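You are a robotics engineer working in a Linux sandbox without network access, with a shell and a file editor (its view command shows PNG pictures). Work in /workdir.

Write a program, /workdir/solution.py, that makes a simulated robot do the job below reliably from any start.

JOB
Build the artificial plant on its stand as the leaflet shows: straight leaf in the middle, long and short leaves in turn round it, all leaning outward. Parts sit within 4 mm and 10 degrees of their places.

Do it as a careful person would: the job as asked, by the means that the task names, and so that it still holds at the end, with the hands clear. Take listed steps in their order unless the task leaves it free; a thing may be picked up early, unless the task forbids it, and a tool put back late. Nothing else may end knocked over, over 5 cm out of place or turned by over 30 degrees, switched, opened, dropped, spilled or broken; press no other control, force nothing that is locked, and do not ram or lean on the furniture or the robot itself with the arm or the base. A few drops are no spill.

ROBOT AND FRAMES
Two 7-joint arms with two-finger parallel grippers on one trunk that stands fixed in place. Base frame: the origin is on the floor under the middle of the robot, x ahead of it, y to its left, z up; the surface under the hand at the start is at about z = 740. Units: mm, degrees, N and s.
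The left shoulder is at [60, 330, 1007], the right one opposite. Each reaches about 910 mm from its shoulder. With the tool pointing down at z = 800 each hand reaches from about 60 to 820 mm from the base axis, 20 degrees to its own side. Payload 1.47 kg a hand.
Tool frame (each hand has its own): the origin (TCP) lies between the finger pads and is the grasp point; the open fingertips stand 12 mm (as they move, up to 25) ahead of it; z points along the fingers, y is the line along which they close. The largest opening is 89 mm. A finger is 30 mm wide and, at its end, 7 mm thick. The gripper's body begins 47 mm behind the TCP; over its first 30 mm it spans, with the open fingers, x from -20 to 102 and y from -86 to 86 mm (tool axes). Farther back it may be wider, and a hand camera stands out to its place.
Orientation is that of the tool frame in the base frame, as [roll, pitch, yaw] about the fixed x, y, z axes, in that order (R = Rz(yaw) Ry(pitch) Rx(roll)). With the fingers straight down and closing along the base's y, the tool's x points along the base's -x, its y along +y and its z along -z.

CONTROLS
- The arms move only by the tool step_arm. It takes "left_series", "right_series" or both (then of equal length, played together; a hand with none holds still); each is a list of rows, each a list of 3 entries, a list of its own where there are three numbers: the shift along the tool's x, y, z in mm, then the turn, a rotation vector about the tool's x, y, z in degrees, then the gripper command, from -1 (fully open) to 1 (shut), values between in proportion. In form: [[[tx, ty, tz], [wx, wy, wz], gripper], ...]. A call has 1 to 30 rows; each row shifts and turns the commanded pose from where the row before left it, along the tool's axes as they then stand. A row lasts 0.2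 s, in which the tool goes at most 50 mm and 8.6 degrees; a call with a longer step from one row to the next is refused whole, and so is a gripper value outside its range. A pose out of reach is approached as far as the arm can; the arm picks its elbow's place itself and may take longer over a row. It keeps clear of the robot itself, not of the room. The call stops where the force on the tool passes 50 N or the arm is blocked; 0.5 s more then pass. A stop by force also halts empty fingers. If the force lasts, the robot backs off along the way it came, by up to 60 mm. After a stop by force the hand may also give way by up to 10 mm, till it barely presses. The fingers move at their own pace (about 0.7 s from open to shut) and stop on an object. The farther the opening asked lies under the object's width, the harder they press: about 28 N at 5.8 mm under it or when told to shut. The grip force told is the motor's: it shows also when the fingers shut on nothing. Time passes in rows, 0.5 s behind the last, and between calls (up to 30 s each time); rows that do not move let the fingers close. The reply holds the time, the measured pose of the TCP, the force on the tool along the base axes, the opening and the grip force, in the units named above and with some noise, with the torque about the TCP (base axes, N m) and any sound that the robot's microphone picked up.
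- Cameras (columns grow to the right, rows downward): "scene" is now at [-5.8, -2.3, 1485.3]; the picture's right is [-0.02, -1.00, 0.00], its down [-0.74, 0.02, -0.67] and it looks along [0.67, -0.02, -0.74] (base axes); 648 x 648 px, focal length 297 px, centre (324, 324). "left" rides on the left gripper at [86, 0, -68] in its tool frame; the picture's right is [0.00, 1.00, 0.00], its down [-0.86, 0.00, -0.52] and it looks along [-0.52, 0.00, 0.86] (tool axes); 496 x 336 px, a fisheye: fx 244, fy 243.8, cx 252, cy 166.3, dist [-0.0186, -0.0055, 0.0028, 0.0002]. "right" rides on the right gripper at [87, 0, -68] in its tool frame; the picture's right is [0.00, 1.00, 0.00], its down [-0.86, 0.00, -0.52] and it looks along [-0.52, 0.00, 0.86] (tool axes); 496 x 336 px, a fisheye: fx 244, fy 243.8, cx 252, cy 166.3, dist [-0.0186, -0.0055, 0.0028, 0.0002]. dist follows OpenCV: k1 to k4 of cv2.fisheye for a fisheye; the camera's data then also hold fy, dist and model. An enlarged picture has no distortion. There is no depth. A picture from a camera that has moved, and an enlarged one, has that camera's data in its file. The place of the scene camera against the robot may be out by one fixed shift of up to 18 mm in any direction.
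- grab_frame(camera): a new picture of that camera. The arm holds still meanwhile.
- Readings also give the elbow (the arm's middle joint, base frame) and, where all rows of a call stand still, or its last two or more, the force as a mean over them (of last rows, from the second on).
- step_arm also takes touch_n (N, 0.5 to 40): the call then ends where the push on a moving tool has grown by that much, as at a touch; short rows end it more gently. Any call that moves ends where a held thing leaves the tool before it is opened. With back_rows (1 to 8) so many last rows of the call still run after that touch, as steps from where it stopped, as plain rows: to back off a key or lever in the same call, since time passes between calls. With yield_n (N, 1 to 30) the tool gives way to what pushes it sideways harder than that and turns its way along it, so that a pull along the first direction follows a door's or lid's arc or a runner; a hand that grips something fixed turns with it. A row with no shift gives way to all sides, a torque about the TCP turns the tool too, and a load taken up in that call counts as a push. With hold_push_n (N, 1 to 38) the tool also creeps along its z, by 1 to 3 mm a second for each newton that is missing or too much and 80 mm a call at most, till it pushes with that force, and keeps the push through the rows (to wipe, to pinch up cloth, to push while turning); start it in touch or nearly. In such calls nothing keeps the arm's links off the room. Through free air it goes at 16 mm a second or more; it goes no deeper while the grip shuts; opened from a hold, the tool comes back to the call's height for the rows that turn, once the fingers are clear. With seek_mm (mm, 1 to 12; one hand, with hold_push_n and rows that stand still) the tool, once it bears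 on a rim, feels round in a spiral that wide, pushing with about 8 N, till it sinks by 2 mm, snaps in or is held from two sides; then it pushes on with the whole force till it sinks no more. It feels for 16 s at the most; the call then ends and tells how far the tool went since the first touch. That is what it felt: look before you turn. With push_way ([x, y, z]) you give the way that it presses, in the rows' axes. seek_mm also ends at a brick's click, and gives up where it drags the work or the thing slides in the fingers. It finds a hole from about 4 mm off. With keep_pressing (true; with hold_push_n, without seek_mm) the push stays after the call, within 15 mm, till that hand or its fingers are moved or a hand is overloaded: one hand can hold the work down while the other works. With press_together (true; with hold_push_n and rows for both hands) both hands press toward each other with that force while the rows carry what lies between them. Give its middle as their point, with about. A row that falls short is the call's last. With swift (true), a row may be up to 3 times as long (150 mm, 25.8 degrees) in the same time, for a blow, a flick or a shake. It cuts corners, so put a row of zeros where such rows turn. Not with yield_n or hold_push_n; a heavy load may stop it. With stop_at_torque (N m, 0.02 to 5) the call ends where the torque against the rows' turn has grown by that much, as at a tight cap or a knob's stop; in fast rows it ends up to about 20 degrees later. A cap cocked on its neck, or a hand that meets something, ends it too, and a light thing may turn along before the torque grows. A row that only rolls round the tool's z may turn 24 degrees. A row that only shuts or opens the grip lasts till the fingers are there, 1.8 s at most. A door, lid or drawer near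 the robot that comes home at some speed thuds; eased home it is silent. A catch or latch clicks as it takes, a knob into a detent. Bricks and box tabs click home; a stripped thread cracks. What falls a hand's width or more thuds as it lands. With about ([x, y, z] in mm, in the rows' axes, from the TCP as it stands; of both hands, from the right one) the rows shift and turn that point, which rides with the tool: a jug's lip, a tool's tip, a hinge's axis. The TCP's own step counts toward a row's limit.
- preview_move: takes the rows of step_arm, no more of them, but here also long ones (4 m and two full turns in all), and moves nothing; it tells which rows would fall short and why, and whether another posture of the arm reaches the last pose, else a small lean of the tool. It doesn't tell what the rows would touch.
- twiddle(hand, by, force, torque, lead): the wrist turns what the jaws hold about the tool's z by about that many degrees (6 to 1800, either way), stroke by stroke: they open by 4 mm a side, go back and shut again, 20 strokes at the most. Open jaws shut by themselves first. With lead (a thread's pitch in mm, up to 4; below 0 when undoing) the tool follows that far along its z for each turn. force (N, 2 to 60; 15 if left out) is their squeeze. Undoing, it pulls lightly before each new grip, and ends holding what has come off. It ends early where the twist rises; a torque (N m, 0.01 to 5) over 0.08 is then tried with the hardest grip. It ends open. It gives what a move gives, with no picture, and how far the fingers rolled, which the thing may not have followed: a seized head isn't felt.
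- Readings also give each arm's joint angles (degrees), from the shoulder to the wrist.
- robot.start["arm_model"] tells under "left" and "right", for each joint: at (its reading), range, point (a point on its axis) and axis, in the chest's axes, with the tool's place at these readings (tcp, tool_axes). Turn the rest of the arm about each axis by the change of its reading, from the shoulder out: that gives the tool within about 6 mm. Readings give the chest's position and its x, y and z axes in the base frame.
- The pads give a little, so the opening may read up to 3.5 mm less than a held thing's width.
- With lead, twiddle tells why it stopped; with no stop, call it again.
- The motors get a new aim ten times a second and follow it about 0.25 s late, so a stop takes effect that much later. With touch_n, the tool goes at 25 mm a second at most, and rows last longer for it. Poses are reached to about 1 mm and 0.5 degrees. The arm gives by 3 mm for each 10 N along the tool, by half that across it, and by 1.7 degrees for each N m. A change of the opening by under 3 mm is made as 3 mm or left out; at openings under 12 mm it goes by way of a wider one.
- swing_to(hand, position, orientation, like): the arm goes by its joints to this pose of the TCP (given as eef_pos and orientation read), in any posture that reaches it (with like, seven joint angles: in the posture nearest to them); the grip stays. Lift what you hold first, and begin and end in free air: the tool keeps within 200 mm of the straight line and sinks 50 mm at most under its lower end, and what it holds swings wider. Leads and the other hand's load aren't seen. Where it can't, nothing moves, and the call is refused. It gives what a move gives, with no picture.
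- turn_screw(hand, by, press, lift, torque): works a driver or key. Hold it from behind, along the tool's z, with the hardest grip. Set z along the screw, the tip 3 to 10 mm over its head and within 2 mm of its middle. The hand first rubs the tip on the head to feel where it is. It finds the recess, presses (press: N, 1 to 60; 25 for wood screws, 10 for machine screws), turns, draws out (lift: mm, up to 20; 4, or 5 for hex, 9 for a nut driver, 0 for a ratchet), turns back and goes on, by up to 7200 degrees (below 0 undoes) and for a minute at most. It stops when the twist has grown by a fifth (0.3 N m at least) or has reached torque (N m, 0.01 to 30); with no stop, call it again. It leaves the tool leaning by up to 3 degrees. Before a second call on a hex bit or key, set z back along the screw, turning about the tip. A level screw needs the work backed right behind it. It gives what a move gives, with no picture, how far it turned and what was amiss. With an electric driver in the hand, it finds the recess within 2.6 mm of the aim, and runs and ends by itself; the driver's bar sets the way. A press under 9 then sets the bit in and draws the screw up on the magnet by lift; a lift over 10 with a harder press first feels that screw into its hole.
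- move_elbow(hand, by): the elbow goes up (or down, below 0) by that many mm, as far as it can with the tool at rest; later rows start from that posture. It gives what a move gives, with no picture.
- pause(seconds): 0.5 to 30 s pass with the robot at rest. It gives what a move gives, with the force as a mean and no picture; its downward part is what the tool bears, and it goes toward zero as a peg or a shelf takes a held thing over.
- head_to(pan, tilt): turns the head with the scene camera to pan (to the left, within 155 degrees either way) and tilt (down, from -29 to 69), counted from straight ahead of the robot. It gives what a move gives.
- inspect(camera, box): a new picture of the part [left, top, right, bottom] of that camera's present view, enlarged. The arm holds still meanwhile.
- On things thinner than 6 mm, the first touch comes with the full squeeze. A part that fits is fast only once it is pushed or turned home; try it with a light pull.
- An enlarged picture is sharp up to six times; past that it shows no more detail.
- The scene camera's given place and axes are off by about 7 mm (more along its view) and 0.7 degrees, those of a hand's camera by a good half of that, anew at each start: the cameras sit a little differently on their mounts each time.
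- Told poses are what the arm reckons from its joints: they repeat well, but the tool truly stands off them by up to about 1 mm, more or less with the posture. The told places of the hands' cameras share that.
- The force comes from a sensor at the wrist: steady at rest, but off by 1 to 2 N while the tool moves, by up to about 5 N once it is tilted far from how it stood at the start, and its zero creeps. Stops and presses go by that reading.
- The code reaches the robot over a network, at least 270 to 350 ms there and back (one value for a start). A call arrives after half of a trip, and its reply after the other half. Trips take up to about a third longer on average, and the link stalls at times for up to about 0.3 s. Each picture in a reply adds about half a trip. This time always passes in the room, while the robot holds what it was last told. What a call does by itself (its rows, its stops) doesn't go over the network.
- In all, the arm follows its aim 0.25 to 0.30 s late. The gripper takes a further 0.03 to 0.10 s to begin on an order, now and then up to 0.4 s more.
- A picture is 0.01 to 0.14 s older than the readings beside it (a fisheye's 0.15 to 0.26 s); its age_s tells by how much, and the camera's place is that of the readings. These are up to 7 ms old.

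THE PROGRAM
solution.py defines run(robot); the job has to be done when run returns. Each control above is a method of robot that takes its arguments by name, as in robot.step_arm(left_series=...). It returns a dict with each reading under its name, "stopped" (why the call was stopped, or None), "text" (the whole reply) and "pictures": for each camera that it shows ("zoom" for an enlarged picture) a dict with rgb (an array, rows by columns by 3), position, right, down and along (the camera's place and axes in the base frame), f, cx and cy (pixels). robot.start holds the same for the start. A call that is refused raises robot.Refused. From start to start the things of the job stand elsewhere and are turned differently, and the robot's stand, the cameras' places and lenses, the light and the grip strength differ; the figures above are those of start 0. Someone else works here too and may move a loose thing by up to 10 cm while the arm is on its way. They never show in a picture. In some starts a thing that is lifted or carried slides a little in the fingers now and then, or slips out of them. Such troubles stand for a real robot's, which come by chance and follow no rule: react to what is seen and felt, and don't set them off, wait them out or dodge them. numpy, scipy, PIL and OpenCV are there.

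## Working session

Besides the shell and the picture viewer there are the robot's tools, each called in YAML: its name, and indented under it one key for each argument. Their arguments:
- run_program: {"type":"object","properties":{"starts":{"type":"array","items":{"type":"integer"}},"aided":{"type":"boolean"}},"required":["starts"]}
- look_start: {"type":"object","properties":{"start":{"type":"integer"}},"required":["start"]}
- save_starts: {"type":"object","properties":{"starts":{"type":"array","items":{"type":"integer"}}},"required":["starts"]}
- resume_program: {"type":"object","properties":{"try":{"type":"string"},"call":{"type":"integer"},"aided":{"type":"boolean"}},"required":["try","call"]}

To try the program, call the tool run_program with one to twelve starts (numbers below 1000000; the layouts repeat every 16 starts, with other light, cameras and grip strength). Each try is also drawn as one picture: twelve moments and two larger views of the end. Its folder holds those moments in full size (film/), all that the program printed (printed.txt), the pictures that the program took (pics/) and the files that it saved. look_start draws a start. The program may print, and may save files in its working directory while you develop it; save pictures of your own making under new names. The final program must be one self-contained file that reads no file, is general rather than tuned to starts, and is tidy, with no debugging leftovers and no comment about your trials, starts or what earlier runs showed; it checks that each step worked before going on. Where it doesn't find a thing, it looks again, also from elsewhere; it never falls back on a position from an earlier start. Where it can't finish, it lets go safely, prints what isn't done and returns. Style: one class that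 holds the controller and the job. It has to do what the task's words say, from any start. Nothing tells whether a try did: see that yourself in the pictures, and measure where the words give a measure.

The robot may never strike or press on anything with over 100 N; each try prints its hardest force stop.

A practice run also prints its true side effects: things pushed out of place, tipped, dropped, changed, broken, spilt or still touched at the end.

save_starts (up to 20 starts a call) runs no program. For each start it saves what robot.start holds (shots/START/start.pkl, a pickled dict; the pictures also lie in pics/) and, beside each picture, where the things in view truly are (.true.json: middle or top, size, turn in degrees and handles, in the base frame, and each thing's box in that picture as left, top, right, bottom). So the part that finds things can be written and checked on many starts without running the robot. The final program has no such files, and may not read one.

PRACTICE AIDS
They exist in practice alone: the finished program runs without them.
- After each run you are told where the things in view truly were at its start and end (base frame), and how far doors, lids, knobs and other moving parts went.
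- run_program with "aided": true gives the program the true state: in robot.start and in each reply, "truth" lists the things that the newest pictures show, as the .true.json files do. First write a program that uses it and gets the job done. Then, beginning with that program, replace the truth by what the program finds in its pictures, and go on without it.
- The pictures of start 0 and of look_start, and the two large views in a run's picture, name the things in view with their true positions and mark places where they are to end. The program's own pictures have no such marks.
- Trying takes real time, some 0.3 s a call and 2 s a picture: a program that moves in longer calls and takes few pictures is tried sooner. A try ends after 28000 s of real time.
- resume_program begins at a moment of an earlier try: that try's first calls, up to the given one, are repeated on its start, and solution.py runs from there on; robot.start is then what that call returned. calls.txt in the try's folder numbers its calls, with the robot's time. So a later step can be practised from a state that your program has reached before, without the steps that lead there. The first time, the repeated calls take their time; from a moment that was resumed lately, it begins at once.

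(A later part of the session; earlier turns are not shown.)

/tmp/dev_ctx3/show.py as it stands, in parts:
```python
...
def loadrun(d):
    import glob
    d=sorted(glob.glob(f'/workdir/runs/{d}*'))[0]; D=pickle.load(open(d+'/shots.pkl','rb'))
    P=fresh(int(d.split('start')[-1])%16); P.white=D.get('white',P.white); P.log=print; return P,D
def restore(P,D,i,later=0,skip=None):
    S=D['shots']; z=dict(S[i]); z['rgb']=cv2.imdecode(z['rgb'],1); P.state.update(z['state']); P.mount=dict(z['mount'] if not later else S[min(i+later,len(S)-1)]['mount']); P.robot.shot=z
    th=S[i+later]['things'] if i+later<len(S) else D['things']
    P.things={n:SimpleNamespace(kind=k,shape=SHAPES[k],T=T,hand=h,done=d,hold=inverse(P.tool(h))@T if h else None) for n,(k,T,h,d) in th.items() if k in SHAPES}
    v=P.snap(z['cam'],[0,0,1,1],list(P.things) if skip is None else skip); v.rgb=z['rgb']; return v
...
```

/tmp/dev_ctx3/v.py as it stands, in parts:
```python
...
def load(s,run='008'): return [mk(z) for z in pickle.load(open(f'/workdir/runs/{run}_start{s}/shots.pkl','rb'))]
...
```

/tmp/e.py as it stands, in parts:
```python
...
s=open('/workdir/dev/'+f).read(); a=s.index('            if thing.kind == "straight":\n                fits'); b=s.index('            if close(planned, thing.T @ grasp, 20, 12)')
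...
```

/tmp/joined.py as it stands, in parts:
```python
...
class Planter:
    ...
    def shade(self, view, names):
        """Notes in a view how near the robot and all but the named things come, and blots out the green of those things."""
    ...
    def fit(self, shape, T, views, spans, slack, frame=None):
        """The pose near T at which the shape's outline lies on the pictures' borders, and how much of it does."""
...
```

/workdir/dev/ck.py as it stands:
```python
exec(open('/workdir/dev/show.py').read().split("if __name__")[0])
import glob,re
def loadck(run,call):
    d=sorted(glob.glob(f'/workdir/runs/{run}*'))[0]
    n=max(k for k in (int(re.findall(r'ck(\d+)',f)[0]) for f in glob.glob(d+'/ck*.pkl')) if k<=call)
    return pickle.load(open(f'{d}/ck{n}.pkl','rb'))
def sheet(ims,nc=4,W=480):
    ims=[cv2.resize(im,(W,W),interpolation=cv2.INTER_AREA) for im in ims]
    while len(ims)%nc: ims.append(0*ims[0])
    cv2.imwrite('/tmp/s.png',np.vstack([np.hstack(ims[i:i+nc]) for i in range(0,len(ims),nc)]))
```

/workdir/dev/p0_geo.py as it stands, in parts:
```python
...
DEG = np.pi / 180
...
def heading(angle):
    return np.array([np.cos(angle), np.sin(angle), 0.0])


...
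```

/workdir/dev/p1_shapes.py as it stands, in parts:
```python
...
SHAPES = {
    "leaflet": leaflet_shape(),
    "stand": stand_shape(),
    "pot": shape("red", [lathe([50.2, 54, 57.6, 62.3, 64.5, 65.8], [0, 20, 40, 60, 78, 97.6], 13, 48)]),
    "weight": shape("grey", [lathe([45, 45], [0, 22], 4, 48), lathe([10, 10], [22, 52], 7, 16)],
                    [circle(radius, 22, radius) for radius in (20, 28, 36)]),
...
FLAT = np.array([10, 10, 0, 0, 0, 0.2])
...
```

run_program:
  starts: [16,17,19,21,23,24,26,28,30,18]

```text
start 16: the program ran to its end; ended at 2936 s after 1090 calls; force stops 0; side effects: none; picture: runs/020_start16/film.png
truly, at the start (base frame, mm): three-legged plant stand middle [705.0, -63.0, 774.0], turned -90.0 degrees; clay pot middle [679.0, 103.0, 789.0], turned 15.0 degrees; cement weight middle [525.0, 340.0, 766.0], turned -4.0 degrees; pebble disc middle [537.0, -179.0, 761.0], turned 92.0 degrees; long leaf middle [713.0, -238.0, 748.0], turned -25.0 degrees; short leaf middle [664.0, 306.0, 751.0], turned 99.0 degrees; long leaf middle [681.0, -372.0, 746.0], turned -32.0 degrees; short leaf middle [919.0, 213.0, 751.0], turned 178.0 degrees; long leaf middle [759.0, -462.0, 748.0], turned -108.0 degrees; short leaf middle [487.0, 29.0, 751.0], turned 87.0 degrees; straight leaf middle [900.0, -493.0, 745.0], turned -32.0 degrees
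truly, at the end (base frame, mm): three-legged plant stand middle [345.0, 3.0, 774.0], turned -110.0 degrees; clay pot middle [357.0, -1.0, 830.0], turned -52.0 degrees; cement weight middle [356.0, 0.0, 813.0], turned -14.0 degrees; pebble disc middle [358.0, -1.0, 864.0], turned 130.0 degrees; long leaf middle [400.0, 34.0, 936.0], turned 130.0 degrees; short leaf middle [347.0, 56.0, 914.0], turned -170.0 degrees; long leaf middle [306.0, 17.0, 936.0], turned -110.0 degrees; short leaf middle [412.0, -21.0, 914.0], turned 70.0 degrees; long leaf middle [368.0, -56.0, 936.0], turned 10.0 degrees; short leaf middle [314.0, -39.0, 914.0], turned -50.0 degrees; straight leaf middle [925.0, -563.0, 745.0], turned -23.0 degrees
Looking again: the straight leaf 1 cannot be gripped or pushed where it lies.
Looking again: the straight leaf 1 cannot be gripped or pushed where it lies.
Looking again: the straight leaf 1 cannot be gripped or pushed where it lies.
Looking again: the straight leaf 1 cannot be gripped or pushed where it lies.
Looking again: the straight leaf 1 cannot be gripped or pushed where it lies.
Looking again: the straight leaf 1 cannot be gripped or pushed where it lies.
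Looking again: the straight leaf 1 cannot be gripped or pushed where it lies.
Looking again: the straight leaf 1 cannot be gripped or pushed where it lies.
Looking again: the straight leaf 1 cannot be gripped or pushed where it lies.
Looking again: the straight leaf 1 cannot be gripped or pushed where it lies.
Looking again: the straight leaf 1 cannot be gripped or pushed where it lies.
Looking again: the straight leaf 1 cannot be gripped or pushed where it lies.
Looking again: the straight leaf 1 cannot be gripped or pushed where it lies.
s")
                          ^^^^^^^^^^^^^^^^^^^^^^^^^^^^^^^^^^^^^^
SystemError: too many troubles

start 17: the program ran to its end; ended at 1593 s after 642 calls; force stops 0; side effects: none; picture: runs/020_start17/film.png
truly, at the start (base frame, mm): three-legged plant stand middle [647.0, 0.0, 774.0], turned -90.0 degrees; clay pot middle [494.0, 178.0, 789.0], turned -73.0 degrees; cement weight middle [424.0, 344.0, 766.0], turned 175.0 degrees; pebble disc middle [526.0, -216.0, 761.0], turned 160.0 degrees; long leaf middle [726.0, -113.0, 748.0], turned 81.0 degrees; short leaf middle [671.0, 345.0, 751.0], turned -34.0 degrees; long leaf middle [596.0, -226.0, 760.0], turned -60.0 degrees; short leaf middle [811.0, 281.0, 751.0], turned 172.0 degrees; long leaf middle [494.0, -324.0, 746.0], turned -113.0 degrees; short leaf middle [778.0, 85.0, 751.0], turned -166.0 degrees; straight leaf middle [743.0, -429.0, 745.0], turned -89.0 degrees; short leaf rack middle [757.0, 261.0, 754.0], turned -99.0 degrees; long leaf rack middle [725.0, -270.0, 754.0], turned -90.0 degrees; plant leaflet middle [919.0, 0.0, 873.0], turned -90.0 degrees
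truly, at the end (base frame, mm): three-legged plant stand middle [338.0, -6.0, 774.0], turned -70.0 degrees; clay pot middle [348.0, -3.0, 830.0], turned -70.0 degrees; cement weight middle [349.0, -3.0, 813.0], turned 145.0 degrees; pebble disc middle [348.0, -3.0, 864.0], turned 170.0 degrees; long leaf middle [296.0, -23.0, 936.0], turned -70.0 degrees; short leaf middle [303.0, 34.0, 914.0], turned -130.0 degrees; long leaf middle [357.0, 51.0, 936.0], turned 170.0 degrees; short leaf middle [338.0, -60.0, 914.0], turned -10.0 degrees; long leaf middle [391.0, -39.0, 936.0], turned 50.0 degrees; short leaf middle [403.0, 17.0, 914.0], turned 110.0 degrees; straight leaf middle [348.0, -3.0, 967.0], turned 171.0 degrees
The plant is built.

start 19: the program ran to its end; ended at 2023 s after 875 calls; force stops 0; side effects: none; picture: runs/020_start19/film.png
truly, at the start (base frame, mm): three-legged plant stand middle [514.0, 121.0, 774.0], turned -82.0 degrees; clay pot middle [562.0, 318.0, 789.0], turned 20.0 degrees; cement weight middle [650.0, 546.0, 766.0], turned 70.0 degrees; pebble disc middle [433.0, -81.0, 761.0], turned 167.0 degrees; long leaf middle [647.0, -133.0, 748.0], turned -26.0 degrees; short leaf middle [898.0, 415.0, 751.0], turned 49.0 degrees; long leaf middle [738.0, -222.0, 766.0], turned -88.0 degrees; short leaf middle [698.0, 296.0, 751.0], turned 16.0 degrees; long leaf middle [633.0, -384.0, 746.0], turned -9.0 degrees; short leaf middle [709.0, 74.0, 751.0], turned 132.0 degrees; straight leaf middle [554.0, -323.0, 745.0], turned 117.0 degrees; long leaf rack middle [740.0, -207.0, 754.0], turned -91.0 degrees
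truly, at the end (base frame, mm): three-legged plant stand middle [338.0, 3.0, 774.0], turned -102.0 degrees; clay pot middle [350.0, -3.0, 830.0], turned 6.0 degrees; cement weight middle [349.0, -3.0, 813.0], turned -45.0 degrees; pebble disc middle [349.0, -3.0, 864.0], turned -161.0 degrees; long leaf middle [386.0, 38.0, 936.0], turned 139.0 degrees; short leaf middle [406.0, -15.0, 914.0], turned 79.0 degrees; long leaf middle [367.0, -54.0, 936.0], turned 19.0 degrees; short leaf middle [311.0, -47.0, 914.0], turned -41.0 degrees; long leaf middle [295.0, 7.0, 936.0], turned -101.0 degrees; short leaf middle [331.0, 52.0, 914.0], turned -162.0 degrees; straight leaf middle [349.0, -3.0, 967.0], turned 139.0 degrees
Looking again: the long leaf 2 was not brought to its place.
Looking again: the straight leaf 1 was not brought to the other hand.
Looking again: the straight leaf 1 was not brought to its place.
The plant is built.

start 21: the program ran to its end; ended at 1613 s after 656 calls; force stops 0; side effects: none; picture: runs/020_start21/film.png
truly, at the start (base frame, mm): three-legged plant stand middle [542.0, 65.0, 774.0], turned -161.0 degrees; clay pot middle [620.0, 240.0, 789.0], turned -90.0 degrees; cement weight middle [641.0, 380.0, 766.0], turned 157.0 degrees; pebble disc middle [482.0, -145.0, 761.0], turned -115.0 degrees; long leaf middle [714.0, -71.0, 748.0], turned 75.0 degrees; short leaf middle [408.0, 308.0, 751.0], turned -40.0 degrees; long leaf middle [796.0, -286.0, 748.0], turned 153.0 degrees; short leaf middle [775.0, 221.0, 814.0], turned 91.0 degrees; long leaf middle [681.0, -396.0, 748.0], turned 144.0 degrees; short leaf middle [755.0, 130.0, 761.0], turned 37.0 degrees; straight leaf middle [528.0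, -370.0, 745.0], turned 118.0 degrees
truly, at the end (base frame, mm): three-legged plant stand middle [342.0, 11.0, 774.0], turned -142.0 degrees; clay pot middle [351.0, 0.0, 830.0], turned -172.0 degrees; cement weight middle [351.0, 1.0, 813.0], turned 80.0 degrees; pebble disc middle [351.0, 0.0, 864.0], turned -83.0 degrees; long leaf middle [406.0, 7.0, 936.0], turned 97.0 degrees; short leaf middle [293.0, -7.0, 914.0], turned -83.0 degrees; long leaf middle [318.0, 45.0, 936.0], turned -143.0 degrees; short leaf middle [373.0, 53.0, 914.0], turned 157.0 degrees; long leaf middle [330.0, -51.0, 936.0], turned -23.0 degrees; short leaf middle [386.0, -46.0, 914.0], turned 37.0 degrees; straight leaf middle [351.0, 0.0, 967.0], turned -143.0 degrees
Looking again: the pot has moved.
The plant is built.

start 23: the program ran to its end; ended at 1495 s after 615 calls; force stops 0; side effects: none; picture: runs/020_start23/film.png
truly, at the start (base frame, mm): three-legged plant stand middle [709.0, 43.0, 774.0], turned 88.0 degrees; clay pot middle [488.0, 130.0, 789.0], turned -106.0 degrees; cement weight middle [541.0, 385.0, 766.0], turned -68.0 degrees; pebble disc middle [462.0, -66.0, 761.0], turned -77.0 degrees; long leaf middle [740.0, -188.0, 836.0], turned 90.0 degrees; short leaf middle [871.0, 377.0, 751.0], turned -178.0 degrees; long leaf middle [512.0, -275.0, 748.0], turned -26.0 degrees; short leaf middle [739.0, 201.0, 751.0], turned 148.0 degrees; long leaf middle [650.0, -382.0, 748.0], turned -173.0 degrees; short leaf middle [669.0, -211.0, 751.0], turned -15.0 degrees; straight leaf middle [758.0, -329.0, 770.0], turned 94.0 degrees; long leaf rack middle [725.0, -270.0, 754.0], turned -90.0 degrees
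truly, at the end (base frame, mm): three-legged plant stand middle [363.0, 3.0, 774.0], turned 108.0 degrees; clay pot middle [355.0, -2.0, 830.0], turned -131.0 degrees; cement weight middle [357.0, -1.0, 813.0], turned -80.0 degrees; pebble disc middle [355.0, -1.0, 864.0], turned -72.0 degrees; long leaf middle [408.0, 16.0, 936.0], turned 108.0 degrees; short leaf middle [302.0, -19.0, 914.0], turned -72.0 degrees; long leaf middle [344.0, -56.0, 936.0], turned -12.0 degrees; short leaf middle [367.0, 56.0, 914.0], turned 168.0 degrees; long leaf middle [314.0, 36.0, 936.0], turned -132.0 degrees; short leaf middle [399.0, -40.0, 914.0], turned 48.0 degrees; straight leaf middle [356.0, -1.0, 967.0], turned -12.0 degrees
The plant is built.

start 24: the program ran to its end; ended at 1663 s after 679 calls; force stops 0; side effects: none; picture: runs/020_start24/film.png
truly, at the start (base frame, mm): three-legged plant stand middle [645.0, -29.0, 774.0], turned -7.0 degrees; clay pot middle [624.0, 144.0, 789.0], turned 83.0 degrees; cement weight middle [468.0, 283.0, 766.0], turned -26.0 degrees; pebble disc middle [541.0, -188.0, 761.0], turned -1.0 degrees; long leaf middle [709.0, -147.0, 748.0], turned -119.0 degrees; short leaf middle [706.0, 420.0, 751.0], turned -138.0 degrees; long leaf middle [657.0, -205.0, 748.0], turned 48.0 degrees; long leaf middle [676.0, -501.0, 748.0], turned 74.0 degrees; short leaf middle [819.0, -9.0, 751.0], turned 139.0 degrees; straight leaf middle [870.0, -419.0, 745.0], turned 126.0 degrees
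truly, at the end (base frame, mm): three-legged plant stand middle [366.0, -12.0, 774.0], turned 14.0 degrees; clay pot middle [364.0, 0.0, 830.0], turned 18.0 degrees; cement weight middle [364.0, 0.0, 813.0], turned -114.0 degrees; pebble disc middle [365.0, -1.0, 864.0], turned 14.0 degrees; long leaf middle [314.0, 14.0, 936.0], turned -106.0 degrees; short leaf middle [350.0, 56.0, 914.0], turned -166.0 degrees; long leaf middle [404.0, 38.0, 936.0], turned 134.0 degrees; short leaf middle [421.0, -16.0, 914.0], turned 74.0 degrees; long leaf middle [379.0, -54.0, 936.0], turned 14.0 degrees; short leaf middle [323.0, -41.0, 914.0], turned -45.0 degrees; straight leaf middle [365.0, 0.0, 967.0], turned 14.0 degrees
Looking again: the fingers missed the disc.
The plant is built.

start 26: the program ran to its end; ended at 1488 s after 640 calls; force stops 0; side effects: none; picture: runs/020_start26/film.png
truly, at the start (base frame, mm): three-legged plant stand middle [647.0, 100.0, 774.0], turned -90.0 degrees; clay pot middle [626.0, 263.0, 789.0], turned -170.0 degrees; cement weight middle [558.0, 463.0, 766.0], turned -51.0 degrees; pebble disc middle [543.0, -73.0, 761.0], turned 29.0 degrees; long leaf middle [551.0, 82.0, 748.0], turned 62.0 degrees; short leaf middle [753.0, 465.0, 751.0], turned 83.0 degrees; long leaf middle [698.0, -55.0, 766.0], turned -99.0 degrees; short leaf middle [779.0, 362.0, 814.0], turned 94.0 degrees; long leaf middle [628.0, -212.0, 746.0], turned -5.0 degrees; short leaf middle [769.0, 87.0, 751.0], turned 158.0 degrees; straight leaf middle [720.0, -386.0, 745.0], turned 129.0 degrees; long leaf rack middle [708.0, -123.0, 754.0], turned -88.0 degrees
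truly, at the end (base frame, mm): three-legged plant stand middle [338.0, -4.0, 774.0], turned -70.0 degrees; clay pot middle [352.0, 0.0, 830.0], turned 150.0 degrees; cement weight middle [353.0, 0.0, 813.0], turned -72.0 degrees; pebble disc middle [352.0, -1.0, 864.0], turned -10.0 degrees; long leaf middle [362.0, 54.0, 936.0], turned 170.0 degrees; short leaf middle [343.0, -59.0, 914.0], turned -10.0 degrees; long leaf middle [300.0, -20.0, 936.0], turned -70.0 degrees; short leaf middle [407.0, 19.0, 914.0], turned 110.0 degrees; long leaf middle [395.0, -36.0, 936.0], turned 50.0 degrees; short leaf middle [307.0, 36.0, 914.0], turned -130.0 degrees; straight leaf middle [352.0, -1.0, 967.0], turned 51.0 degrees
The plant is built.

start 28: the program ran to its end; ended at 2103 s after 909 calls; force stops 0; side effects: none; picture: runs/020_start28/film.png
truly, at the start (base frame, mm): three-legged plant stand middle [615.0, 10.0, 774.0], turned 38.0 degrees; clay pot middle [620.0, 190.0, 789.0], turned -90.0 degrees; cement weight middle [750.0, 436.0, 766.0], turned -111.0 degrees; pebble disc middle [445.0, -195.0, 761.0], turned 149.0 degrees; long leaf middle [651.0, -161.0, 748.0], turned -53.0 degrees; short leaf middle [582.0, 334.0, 751.0], turned -147.0 degrees; long leaf middle [672.0, -221.0, 749.0], turned 0.0 degrees; short leaf middle [855.0, 217.0, 814.0], turned 94.0 degrees; long leaf middle [614.0, -329.0, 748.0], turned 154.0 degrees; short leaf middle [859.0, 162.0, 814.0], turned 94.0 degrees; straight leaf middle [725.0, -353.0, 849.0], turned -90.0 degrees
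truly, at the end (base frame, mm): three-legged plant stand middle [356.0, -12.0, 774.0], turned 19.0 degrees; clay pot middle [352.0, -1.0, 830.0], turned -158.0 degrees; cement weight middle [354.0, -1.0, 813.0], turned 156.0 degrees; pebble disc middle [351.0, -1.0, 864.0], turned -160.0 degrees; long leaf middle [386.0, 41.0, 936.0], turned 140.0 degrees; short leaf middle [331.0, 53.0, 914.0], turned -160.0 degrees; long leaf middle [369.0, -51.0, 936.0], turned 20.0 degrees; short leaf middle [408.0, -11.0, 914.0], turned 80.0 degrees; long leaf middle [296.0, 7.0, 936.0], turned -100.0 degrees; short leaf middle [314.0, -46.0, 914.0], turned -40.0 degrees; straight leaf middle [351.0, -2.0, 967.0], turned 20.0 degrees
Looking again: the short leaf 1 is not where it was thought to be.
Looking again: the long leaf 1 was not brought to the other hand.
Looking again: the long leaf 3 has moved.
The plant is built.

start 30: the program ran to its end; ended at 1925 s after 816 calls; force stops 0; side effects: none; picture: runs/020_start30/film.png
truly, at the start (base frame, mm): three-legged plant stand middle [588.0, 28.0, 774.0], turned -38.0 degrees; clay pot middle [616.0, 230.0, 789.0], turned -90.0 degrees; cement weight middle [458.0, 292.0, 766.0], turned 58.0 degrees; pebble disc middle [541.0, -155.0, 761.0], turned 88.0 degrees; long leaf middle [773.0, -58.0, 748.0], turned -168.0 degrees; short leaf middle [653.0, 380.0, 751.0], turned -37.0 degrees; long leaf middle [615.0, -306.0, 750.0], turned 133.0 degrees; short leaf middle [779.0, 324.0, 814.0], turned 80.0 degrees; long leaf middle [513.0, -260.0, 748.0], turned -91.0 degrees; short leaf middle [761.0, 134.0, 751.0], turned 121.0 degrees; straight leaf middle [558.0, -365.0, 745.0], turned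 -19.0 degrees
truly, at the end (base frame, mm): three-legged plant stand middle [346.0, -12.0, 774.0], turned -18.0 degrees; clay pot middle [350.0, -2.0, 830.0], turned 171.0 degrees; cement weight middle [352.0, -2.0, 813.0], turned 0.0 degrees; pebble disc middle [350.0, -2.0, 864.0], turned 43.0 degrees; long leaf middle [312.0, 39.0, 936.0], turned -137.0 degrees; short leaf middle [366.0, 52.0, 914.0], turned 163.0 degrees; long leaf middle [334.0, -55.0, 936.0], turned -17.0 degrees; short leaf middle [293.0, -15.0, 914.0], turned -77.0 degrees; long leaf middle [404.0, 10.0, 936.0], turned 103.0 degrees; short leaf middle [388.0, -43.0, 914.0], turned 43.0 degrees; straight leaf middle [350.0, -2.0, 967.0], turned -17.0 degrees
Looking again: the weight was not brought to its place.
Looking again: the short leaf 1 was not brought to the other hand.
Looking again: the straight leaf 1 was not brought to its place.
Looking again: the long leaf 2 slipped out.
The plant is built.

start 18: the program ran to its end; ended at 3806 s after 1639 calls; force stops 1, the hardest at 50 N; side effects: none; picture: runs/020_start18/film.png
truly, at the start (base frame, mm): three-legged plant stand middle [676.0, -34.0, 774.0], turned 144.0 degrees; clay pot middle [620.0, 190.0, 789.0], turned -90.0 degrees; cement weight middle [559.0, 356.0, 766.0], turned -159.0 degrees; pebble disc middle [524.0, -225.0, 761.0], turned -174.0 degrees; long leaf middle [480.0, 28.0, 748.0], turned -19.0 degrees; short leaf middle [742.0, 427.0, 751.0], turned 173.0 degrees; long leaf middle [786.0, -216.0, 746.0], turned 175.0 degrees; short leaf middle [773.0, 235.0, 814.0], turned 90.0 degrees; long leaf middle [693.0, -367.0, 755.0], turned -155.0 degrees; short leaf middle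 [701.0, 144.0, 751.0], turned 18.0 degrees; straight leaf middle [790.0, -396.0, 745.0], turned 120.0 degrees; long leaf rack middle [725.0, -270.0, 754.0], turned -90.0 degrees; short leaf rack middle [755.0, 235.0, 754.0], turned -90.0 degrees
truly, at the end (base frame, mm): three-legged plant stand middle [361.0, 7.0, 774.0], turned 124.0 degrees; clay pot middle [351.0, -3.0, 830.0], turned -166.0 degrees; cement weight middle [353.0, -4.0, 813.0], turned 176.0 degrees; pebble disc middle [351.0, -3.0, 864.0], turned -176.0 degrees; long leaf middle [302.0, 21.0, 936.0], turned -116.0 degrees; short leaf middle [404.0, -28.0, 914.0], turned 64.0 degrees; long leaf middle [355.0, -58.0, 936.0], turned 4.0 degrees; short leaf middle [303.0, -35.0, 914.0], turned -56.0 degrees; long leaf middle [397.0, 28.0, 936.0], turned 124.0 degrees; short leaf middle [347.0, 56.0, 914.0], turned -176.0 degrees; straight leaf middle [351.0, -3.0, 967.0], turned 125.0 degrees
Looking again: the long leaf 3 has moved.
Looking again: the long leaf 3 has moved.
Looking again: the long leaf 3 has moved.
Looking again: the other hand could not come to it.
Looking again: the straight leaf 1 is not where it was thought to be.
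Looking again: the straight leaf 1 has moved.
Looking again: the straight leaf 1 is not where it was thought to be.
Looking again: the straight leaf 1 is not where it was thought to be.
Looking again: no straight leaf was found.
Looking again: no straight leaf was found.
Looking again: no straight leaf was found.
Looking again: no straight leaf was found.
Looking again: no straight leaf was found.
s")
                          ^^^^^^^^^^^^^^^^^^^^^^^^^^^^^^^^^^^^^^
SystemError: too many troubles
```

```bash
cd /workdir; ls runs/020_start17 | grep -v "^ck" ; head -c 600 runs/020_start17/printed.txt; grep -l "truly" -r runs/020_start17 | head
```

```text
calls.txt
film
film.png
log.txt
pics
printed.txt
shots.pkl
solution.py
The plant is built.
```

```bash
cd /workdir; export OMP_NUM_THREADS=1 OPENBLAS_NUM_THREADS=1; cat > /tmp/acc.py <<'F'
exec(open('/workdir/dev/ck.py').read())
R={'018_start20':(336,-4,-76,349,-1,348,-1,349,-2),'018_start25':(356,-11,33,350,-1,351,0,350,-1),'018_start27':(336,5,-110,348,1,348,0,347,1),'018_start29':(339,-5,-63,350,0,351,-1,350,-1),
'020_start16':(345,3,-110,357,-1,356,0,358,-1),'020_start17':(338,-6,-70,348,-3,349,-3,348,-3),'020_start19':(338,3,-102,350,-3,349,-3,349,-3),'020_start21':(342,11,-142,351,0,351,1,351,0),
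'020_start23':(363,3,108,355,-2,357,-1,355,-1),'020_start24':(366,-12,14,364,0,364,0,365,-1),'020_start26':(338,-4,-70,352,0,353,0,352,-1),'020_start28':(356,-12,19,352,-1,354,-1,351,-1),
'020_start30':(346,-12,-18,350,-2,352,-2,350,-2),'020_start18':(361,7,124,351,-3,353,-4,351,-3)}
A=[]
for r,v in R.items():
    leg=heading((v[2]-90)*DEG)[:2]; A.append((np.array(v[3:5])-v[:2])@leg)
off=np.mean(A); print(off,np.std(A))
for r,v in R.items():
    leg=heading((v[2]-90)*DEG)[:2]; c=np.array(v[:2])+off*leg; th=pickle.load(open(f'/workdir/runs/{r}/shots.pkl','rb'))['things']
    e=np.array(v[3:5])-c; n=np.array([-leg[1],leg[0]])
    print(r,'pot-stand',e,np.hypot(*e).round(1),'legframe',np.array([e@leg,e@n]),'| est-true: stand',th['stand'][1][:2,3]-c,'pot',th['pot'][1][:2,3]-v[3:5],'w',th['weight'][1][:2,3]-v[5:7],'disc',th['disc'][1][:2,3]-v[7:9])
F
python /tmp/acc.py; for s in 19 18 23 26; do dev/lg 020_start$s | grep -A6 "== stack \[pot\]" | cut -c1-100;  dev/lg 020_start$s | grep "refit stand" | tail -3|head -2; done
```

```text
-12.29341997217889 1.4533707980796915
018_start20 pot-stand [1.1 0. ] 1.1 legframe [-1.   0.2] | est-true: stand [ 0.2 -0.3] pot [-0.6 -0.5] w [0.7 0.2] disc [-0.6 -1.2]
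018_start25 pot-stand [ 0.7 -0.3] 0.8 legframe [0.6 0.4] | est-true: stand [-0.1  0.7] pot [-0.2  0.9] w [-1.   0.2] disc [0. 0.]
018_start27 pot-stand [0.4 0.2] 0.5 legframe [-0.4 -0.3] | est-true: stand [ 0.3 -0.1] pot [-1.5  0.3] w [-1.6  1.2] disc [-1.5  0.7]
018_start29 pot-stand [ 0.  -0.6] 0.6 legframe [0.2 0.5] | est-true: stand [-1.3 -1. ] pot [-1.1 -0. ] w [0.2 0. ] disc [-0.7 -0.8]
020_start16 pot-stand [0.4 0.2] 0.5 legframe [-0.4 -0.3] | est-true: stand [-0.4  0.4] pot [-0.1 -0.5] w [-0.5 -0.1] disc [0.4 0.2]
020_start17 pot-stand [-1.6 -1.2] 2.0 legframe [1.9 0.6] | est-true: stand [-0.5 -1.3] pot [ 0.1 -1. ] w [-0.4  0. ] disc [ 0.2 -1.1]
020_start19 pot-stand [-0.  -3.4] 3.4 legframe [-0.7  3.4] | est-true: stand [ 0.  -1.3] pot [-0.8  0.7] w [-0.  -1.3] disc [0.9 0. ]
020_start21 pot-stand [ 1.4 -1.3] 1.9 legframe [-1.9 -0.3] | est-true: stand [ 1.3 -1.1] pot [ 0.4 -0.6] w [ 1.3 -1. ] disc [0.6 0.1]
020_start23 pot-stand [ 3.7 -1.2] 3.9 legframe [ 3.1 -2.3] | est-true: stand [ 0.8 -0.3] pot [0.2 0.7] w [ 0.4 -0.7] disc [ 0.6 -0.5]
020_start24 pot-stand [1.  0.1] 1.0 legframe [0.2 1. ] | est-true: stand [ 0.4 -0.6] pot [-0.6 -0.1] w [ 0.1 -0. ] disc [-0.4  0.9]
020_start26 pot-stand [ 2.4 -0.2] 2.5 legframe [-2.2  1. ] | est-true: stand [0.8 0.2] pot [ 0.2 -0.1] w [-0.8 -0. ] disc [0.7 0.5]
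020_start28 pot-stand [ 0.  -0.6] 0.6 legframe [ 0.6 -0.2] | est-true: stand [-1.5  0. ] pot [-0.7  0.1] w [-1.2  1.3] disc [-0.6  0. ]
020_start30 pot-stand [ 0.2 -1.7] 1.7 legframe [1.5 0.7] | est-true: stand [-0.3 -0.3] pot [-0.2  0.6] w [-0.2 -1.1] disc [-0.2  0.8]
020_start18 pot-stand [ 0.2 -3.1] 3.1 legframe [-1.6 -2.7] | est-true: stand [-0.1 -0.8] pot [0.4 0.1] w [ 0.4 -0.8] disc [0.5 0.3]
== stack [pot] @ 121
refit stand 1 0.40 [0.6 1.8 0. ] 0.00
refit pot 2 0.54 [ 2.1 -1.3 -0.8] 1.20
above 0.21
refit pot 2 0.53 [-1.1 -1.4 -0.1] 1.74
refit pot 2 0.52 [-0.9 -1.4 0. ] 0.00
== advance [weight] @ 138
refit stand 1 0.39 [-0.4 -1.9 0. ] 0.04
refit stand 2 0.32 [ 0.1 -0.9 0. ] 0.01
== stack [pot] @ 163
refit stand 1 0.43 [-0.6 0.2 0. ] 0.00
refit pot 2 0.54 [ 0.5 -1. -1.7] 1.09
above -0.88
refit pot 2 0.55 [ 0.5 -2.2 -1.2] 0.27
refit pot 2 0.47 [ 0.7 -2.2 0. ] 0.00
== advance [weight] @ 181
refit stand 1 0.37 [-0.4 -0.5 0. ] 0.10
refit stand 2 0.36 [ 0.7 -0.7 0. ] 0.23
== stack [pot] @ 122
refit stand 1 0.40 [-0.5 0.2 0. ] 0.00
refit pot 2 0.56 [ 1.8 -1.5 -1.1] 0.74
above 0.04
refit pot 2 0.57 [ 3. -0.4 -1.5] 0.39
refit pot 2 0.40 [ 3.1 -0.3 0. ] 0.00
== advance [weight] @ 140
refit stand 1 0.41 [-0.2 1.4 0. ] 0.12
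refit stand 2 0.38 [ 0.1 -1.1 0. ] 0.43
== stack [pot] @ 100
refit stand 1 0.38 [-1.7 -0.4 0. ] 0.00
refit pot 2 0.45 [ 3. -0. -1.] 1.45
above 0.40
refit pot 2 0.51 [ 1.5 -1.5 0.5] 1.67
refit pot 2 0.50 [ 1.8 -0.5 0. ] 0.00
== advance [weight] @ 116
refit stand 1 0.37 [-1.1 -1.8 0. ] 0.16
refit stand 2 0.37 [ 0.4 -1.6 0. ] 0.20
```

```bash
cd /workdir; dev/seg 020_start23 118 135 150| grep -v shot; dev/seg 020_start18 159 176 150 | grep -v shot | tail -12; dev/seg 020_start19 125 133 150| grep -v shot; grep -n "shot" runs/020_start23/log.txt | awk '{print $2,$4}' | sed -n 38,50p | tr '\n' ' '
```

```text
refit pot 1 0.58 [0. 0. 0.] 0.05
 #119 step l 7 T [551.6 111.1 868.6] [ 14 22 11 104 -4 58 -79] w 24.8 F [-0.6 0. -0.3] off 0.51 0.28 
 #120 step l 14 T [548.4 111.9 833.4] [ 14 24 11 107 -5 53 -78] w 24.8 F [-0.6 -0.1 -0.3] off 0.74 0.33 
 #121 step l 1 [548.2 112. 833.6] [ 14 25 11 107 -5 53 -79] w 7.6 F [-1.8 0.2 0.2] 
 #122 step l 4 [548.5 112.1 879.1] [ 13 21 12 105 -4 59 -80] w 7.6 F [-0.4 0. -4. ] off 0.43 0.29 
== stack [pot] @ 122
 #123 step l 2 [568.6 151.3 883.2] [ 10 21 10 103 -3 60 -80] w 7.6 F [-0.3 -0.5 -4. ] off 0.93 0.27 
 #124 step l 12 [424.4 2.2 996.4] [ 21 7 22 104 -2 74 -88] w 7.6 F [-0.3 -0.2 -4.2] off 0.74 0.24 
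 #125 step l 5 [399.1 -42.7 919.3] [ 25 13 24 109 -6 63 -80] w 7.6 F [-0.5 0. -3.7] off 0.46 0.20 
 #126 step r 20 [502.3 -62.6 993. ] [ 3 31 23 76 16 99 24] w 88.8 F [-0.7 0.1 0.1] off 3.22 0.26 
refit stand 1 0.40 [-0.5 0.2 0. ] 0.00
refit pot 2 0.56 [ 1.8 -1.5 -1.1] 0.74
 #129 step l 1 [398.3 -43. 919.8] [ 26 14 24 108 -6 64 -79] w 7.6 F [-0.6 0.2 -4.2] off 1.06 0.09 
 #130 step l 15 T [398.7 -42.3 883.3] [ 26 16 24 111 -7 59 -78] w 7.6 F [-0.2 -0.3 -3.8] off 0.47 0.09 
 #131 step l 14 T [399.4 -42.2 874.9] [ 26 17 24 112 -8 58 -78] w 7.6 F [-0.4 -0.1 -2.8] stopped in row 13 (left hand): the force on the tool changed 
above 0.04
 #132 step l 1 [398.6 -42.6 875.2] [ 26 17 24 112 -8 58 -78] w 23.2 F [-0.6 -0.4 -0.2] 
 #133 step l 5 [401.8 -45.7 935.5] [ 25 14 24 106 -6 67 -80] w 23.2 F [-0.2 -0.3 -0.5] off 0.88 0.10 
 #134 step l 3 [381.9 -8.8 999. ] [ 28 7 26 103 -15 82 -86] w 23.2 F [-0.6 0.4 -0.9] off 0.73 0.33 
 #135 step l 16 [ 410.3 390.6 1145.2] [ -3 -19 -4 106 -4 96 -42] w 23.2 F [-0.2 0. -0.7] off 1.07 0.14 
 #166 step l 8 [407.7 -28.2 918.8] [ 0 17 49 110 -12 64 -62] w 6.5 F [-0.2 0.2 -3.9] off 0.92 0.29 
 #167 swin l 0 [407.6 -28.5 919.2] [ 44 11 2 110 1 63 -72] w 6.8 F [-0.1 0.2 -3.9] 
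 #168 step r 18 [ 442. -170. 998.5] [-19 1 23 115 33 87 73] w 22.1 F [-1.2 -3.6 -0.2] off 0.20 0.27 
refit stand 1 0.43 [-0.6 0.2 0. ] 0.00
refit pot 2 0.54 [ 0.5 -1. -1.7] 1.09
 #171 step l 1 [408.4 -26.1 918.8] [ 43 12 2 110 2 63 -72] w 6.5 F [-0.5 0.3 -3.7] off 0.53 0.27 
 #172 step l 15 T [407.9 -26.2 883.4] [ 43 14 2 113 2 58 -72] w 6.8 F [-0.1 0.3 -3.9] off 0.54 0.37 
 #173 step l 13 T [408.3 -26.6 874.4] [ 43 15 2 113 2 57 -72] w 6.5 F [-0.3 0.2 -2.1] stopped in row 13 (left hand): the force on the tool changed by 
above -0.88
 #174 step l 1 [408. -25.8 874.3] [ 43 15 2 113 2 57 -72] w 22.3 F [-0.3 0.2 0.2] 
 #175 step l 4 [412.8 -27.4 934.9] [ 42 12 2 107 2 66 -71] w 22.3 F [0. 0.5 0.2] off 1.07 0.10 
 #176 step l 26 [ 330.6 500.6 1149.3] [ 3 -32 -23 113 -12 96 -19] w 22.3 F [0.3 0. 0.2] off 1.10 0.10 
refit stand 1 0.40 [0.6 1.8 0. ] 0.00
refit pot 2 0.54 [ 2.1 -1.3 -0.8] 1.20
 #127 step l 1 [410.8 -14.3 919. ] [ 30 10 14 112 1 62 -59] w 7.1 F [-0.3 0.3 -3.7] off 1.42 0.17 
 #128 step l 15 T [410.4 -13.6 883.1] [ 30 13 14 115 0 57 -58] w 7.1 F [-0.2 0.2 -3.8] off 1.20 0.20 
 #129 step l 13 T [410.8 -13.5 875.6] [ 30 14 14 115 0 56 -58] w 7.1 F [-0.7 0.6 -2.5] stopped in row 11 (left hand): the force on the tool changed by
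above 0.21
 #130 step l 1 [410.6 -13.7 875.9] [ 30 14 14 115 0 56 -58] w 22.9 F [-0.3 0. 0. ] 
 #131 step l 5 [415. -14.7 935.6] [ 29 10 14 109 1 66 -59] w 22.9 F [-0.3 0.3 -0.2] off 1.27 0.00 
 #132 step l 22 [ 328.9 499.3 1150.3] [ -9 -30 -15 113 -8 96 -24] w 22.9 F [-0.3 0.3 0. ] off 1.34 0.28 
 #133 step r 2 [ 384.1 -176.8 925.8] [ -9 5 -2 138 59 89 -97] w 22.0 F [ 0. -0.5 0.1] off 0.76 0.35 
#114 37 #118 38 #127 39 #128 40 #138 41 #140 42 #143 43 #145 44 #148 45 #157 46 #158 47 #170 48 #172 49 
```

```bash
cd /workdir; export OMP_NUM_THREADS=1 OPENBLAS_NUM_THREADS=1; python dev/show.py 020_start23 39++,40+,41++,42+ 400 4; cp /tmp/s.png /tmp/s1.png; n=$(grep -n "shot" runs/020_start19/log.txt | awk '$2=="#126"{print $4}'); echo $n; python dev/show.py 020_start19 $((n-1))++,$n+,$((n+1))++,$((n+2))+ 400 4; python -c "
import cv2,numpy as np; cv2.imwrite('/tmp/s.png',np.vstack([cv2.imread('/tmp/s1.png'),cv2.imread('/tmp/s.png')]))"
```

```text
40
```

View /tmp/s.png

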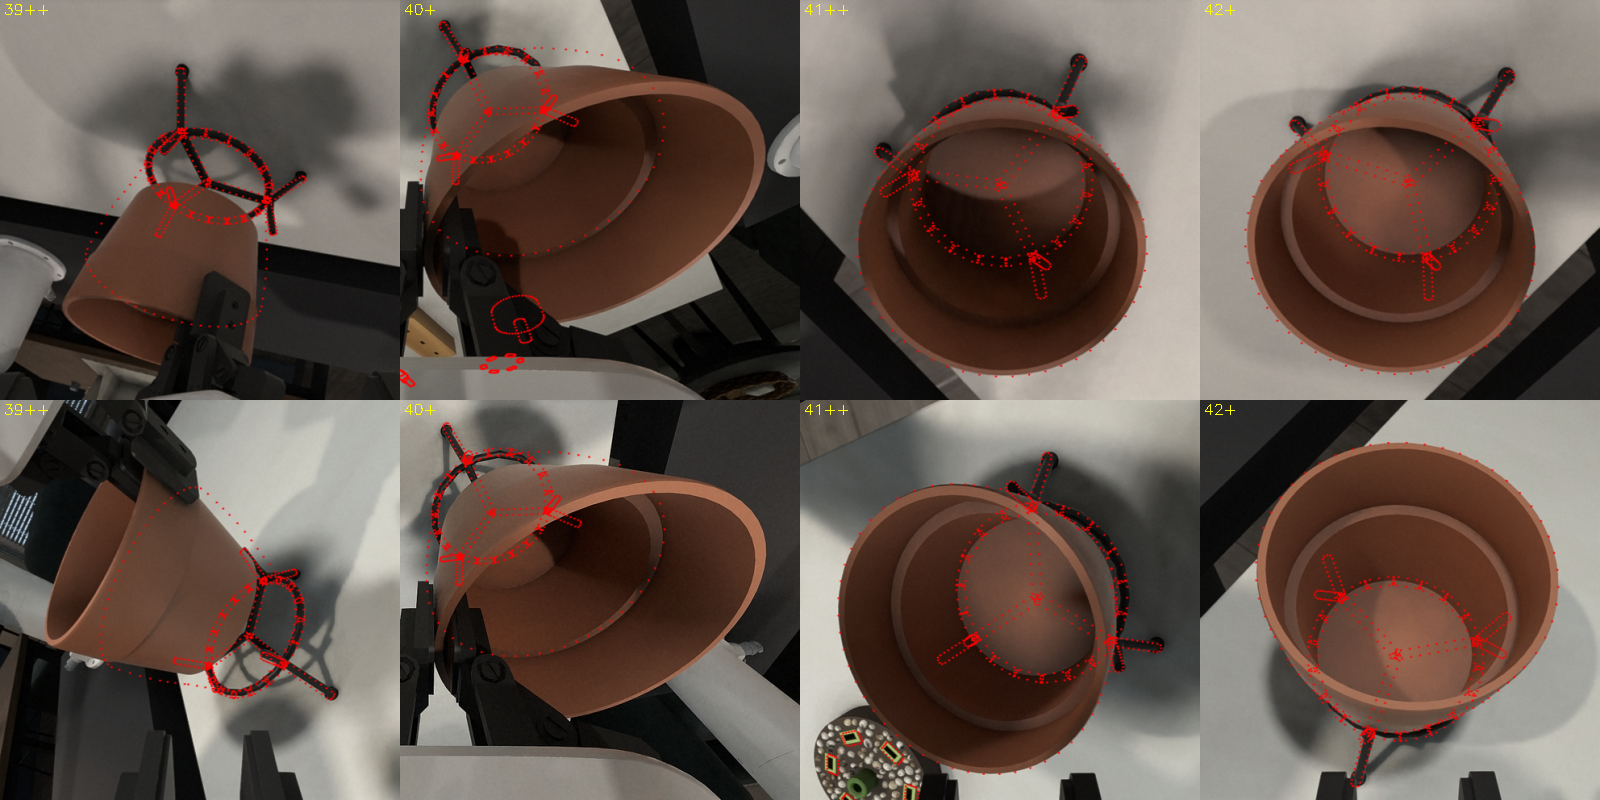

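```bash
cd /workdir; export OMP_NUM_THREADS=1 OPENBLAS_NUM_THREADS=1; cat > /tmp/acc2.py <<'F'
exec(open('/tmp/acc.py').read().split("A=[]")[0])
E=[]
for r,v in R.items():
    leg=heading((v[2]-90)*DEG)[:2]; c=np.array(v[:2])-12.3*leg; e=np.array(v[3:5])-c
    P,D=loadrun(r); P.log=lambda *a:None; S=D['shots']
    i=next(k for k,z in enumerate(S) if z['things'].get('pot',[0,0,0,0])[3])
    views=[restore(P,D,k) for k in (i-2,i-1)]; restore(P,D,i)
    old=(P.things['pot'].T-P.things['stand'].T)[:2,3]; s0=P.things['stand'].T.copy()
    vs=[P.shade(x,['stand']) for x in views]; T,m=P.fit(SHAPES['stand'],s0,vs,[2,1.5,1.5],FLAT/5)
    new=(P.things['pot'].T-T)[:2,3]; E.append(np.r_[old-e,new-e,(old+new)/2-e]); print(r,e,old,new,round(m,2))
E=np.array(E); print(E.mean(0)*10,np.sqrt((E**2).mean(0))*10)
F
python /tmp/acc2.py
```

```text
018_start20 [1.1 0. ] [ 0.2 -0.2] [ 0.2 -1.2] 0.15
018_start25 [ 0.7 -0.3] [ 0.7 -0.1] [ 0.3 -0. ] 0.15
018_start27 [0.4 0.2] [-1.4  0.6] [0.8 0.9] 0.1
018_start29 [ 0.  -0.6] [0.3 0.4] [-0.7 -0.7] 0.15
020_start16 [0.4 0.2] [ 0.7 -0.7] [ 0.6 -0.6] 0.13
020_start17 [-1.6 -1.2] [-1.  -0.9] [-1.3 -2.5] 0.15
020_start19 [-0.  -3.4] [-0.9 -1.4] [-0.9 -2.2] 0.14
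020_start21 [ 1.4 -1.3] [ 0.6 -0.9] [ 1.6 -1. ] 0.15
020_start23 [ 3.7 -1.2] [ 3.1 -0.3] [ 2.8 -0.4] 0.15
020_start24 [1.  0.1] [-0.   0.6] [ 0.4 -0.4] 0.17
020_start26 [ 2.4 -0.2] [ 1.8 -0.5] [ 1.4 -0.3] 0.16
020_start28 [ 0.  -0.6] [ 0.8 -0.5] [ 0.2 -0.5] 0.11
020_start30 [ 0.2 -1.7] [ 0.2 -0.8] [ 0.2 -1.5] 0.12
020_start18 [ 0.2 -3.1] [ 0.7 -2.2] [ 0.5 -2.7] 0.16
[-3.1  4.5 -2.8  0.2 -2.9  2.4] [7.8 8.2 5.8 7.1 5.8 6.8]
```

```bash
cd /workdir; dev/lg 020_start16 | grep "^push\|TROUBLE\|^grasp" | cut -c1-150 | head -30;  dev/lg 020_start16 | awk '/== advance \[straight\]/{f=1} f' | head -30 | cut -c1-140
```

```text
grasp short leaf 3 right 0.68 29.00 [ 0.2 -0. -1. ] [ 39.4 26.3 0. 107.7 -11.2 38.8 50.6]
grasp stand right 0.33 24 [ 0. 0. -1.] [23.1 51. 0. 60.4 0. 68.5 23.3]
grasp pot left 0.18 24 [ 0. -0.1 -1. ] [14.1 31. 0. 87.2 3.9 59.7 30.4]
grasp weight left 0.52 40 [-0. -0. -1.] [ -1.2 8.5 0. 127.3 0. 44.2 -11.8]
grasp disc right 0.39 38 [ 0. -0. -1.] [ 17.6 14.1 0. 119.2 0. 46.7 0.2]
grasp short leaf 3 right 0.93 29.00 [-0.2 0.3 -0.9] [-14.8 16.7 0. 118.8 14.1 60.7 30.5]
grasp short leaf 2 left 0.56 29.00 [ 0.2 0. -1. ] [ 2.1 34.6 0. 94.9 -3.2 40.4 14. ]
push short leaf 1 [910.7 221. 771.1] [-57.8 149.2 -0. ] [ 0.7 -0.1 -0.8] [-60.5 146.1 0. ] [ 7.3 74.6 0. 41.7 1.8 22.4 -69.2]
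push short leaf 1 [918.8 268.5 767.1] [-110.9 115.3 -0. ] [ 0.8 -0.2 -0.6] [-91.6 42.1 0. ] [ 6.4 74.7 0. 46.5 54.9 7.7 -19.8]
grasp short leaf 1 left 1.50 29.00 [ 0.2 0. -1. ] [-5.5 49.5 0. 71. -0.1 45.4 89.8]
grasp long leaf 1 right 0.59 29.00 [-0. 0. -1.] [-9.9 43. 0. 77.6 0.3 61. 8.3]
grasp long leaf 3 right 1.12 29.00 [-0.1 -0.2 -1. ] [ 7.3 45.1 0. 73.9 -10.7 67.6 -53.3]
grasp long leaf 2 right 5.25 21.00 [ 0.3 0.5 -0.8] [ -10.4 37.3 0. 94.4 46.2 47.5 -104.8]
push straight leaf 1 [ 888.1 -448.6 767.7] [ 14.4 -99. 0. ] [ 0.7 -0.3 -0.6] [-42.5 -69.2 0. ] [ -9.9 66.5 0. 58.3 -54.4 10.1 67.3]
TROUBLE the straight leaf 1 cannot be gripped or pushed where it lies @ 595
TROUBLE the straight leaf 1 cannot be gripped or pushed where it lies @ 635
TROUBLE the straight leaf 1 cannot be gripped or pushed where it lies @ 674
TROUBLE the straight leaf 1 cannot be gripped or pushed where it lies @ 714
TROUBLE the straight leaf 1 cannot be gripped or pushed where it lies @ 755
TROUBLE the straight leaf 1 cannot be gripped or pushed where it lies @ 797
TROUBLE the straight leaf 1 cannot be gripped or pushed where it lies @ 838
TROUBLE the straight leaf 1 cannot be gripped or pushed where it lies @ 879
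TROUBLE the straight leaf 1 cannot be gripped or pushed where it lies @ 917
TROUBLE the straight leaf 1 cannot be gripped or pushed where it lies @ 958
TROUBLE the straight leaf 1 cannot be gripped or pushed where it lies @ 1003
TROUBLE the straight leaf 1 cannot be gripped or pushed where it lies @ 1049
TROUBLE the straight leaf 1 cannot be gripped or pushed where it lies @ 1087
== advance [straight] @ 573
leaf 0.54 0 2264 1356 [ 910. -477. 753.] [-0.5 -0.9 -0. ] 2 straight 0.61
== push [straight leaf 1] @ 579
push straight leaf 1 [ 888.1 -448.6 767.7] [ 14.4 -99. 0. ] [ 0.7 -0.3 -0.6] [-42.5 -69.2 0. ] [ -9.9 66.5 0. 58.3 -54.4 10.1 67.3]
== advance [straight] @ 590
leaf 0.54 0 3606 1184 [ 930. -539. 755.] [ 0.5 0.9 -0.1] 2 straight 0.57
== push [straight leaf 1] @ 595
TROUBLE the straight leaf 1 cannot be gripped or pushed where it lies @ 595
== survey [70] @ 598
leaflet 7.61
rack [225. 60.] [ 774.1 -318.6 740. ] 90.00 0.43
rack [ 62. 173.] [801. 218.1 740. ] 107.19 0.44
leaf 0.54 0 7346 2246 [ 920. -559. 754.] [0.4 0.9 0. ] 3 straight 0.63
== advance [straight] @ 631
leaf 0.54 0 5346 1947 [ 919. -565. 755.] [ 0.4 0.9 -0. ] 2 straight 0.65
== push [straight leaf 1] @ 635
TROUBLE the straight leaf 1 cannot be gripped or pushed where it lies @ 635
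== survey [70] @ 638
leaflet 7.74
rack [225. 60.] [ 774. -320. 740.] 89.97 0.41
rack [ 65. 173.] [801.4 217.9 740. ] 107.05 0.49
leaf 0.54 0 6174 2293 [ 917. -558. 755.] [ 0.4 0.9 -0. ] 3 straight 0.58
== advance [straight] @ 670
leaf 0.54 0 5287 1498 [ 921. -553. 756.] [-0.4 -0.9 0. ] 2 straight 0.60
== push [straight leaf 1] @ 674
TROUBLE the straight leaf 1 cannot be gripped or pushed where it lies @ 674
== survey [70] @ 677
leaflet 7.63
rack [228. 60.] [ 774.3 -318. 740. ] 90.05 0.42
rack [ 63. 173.] [801.1 218.1 740. ] 107.16 0.44
```

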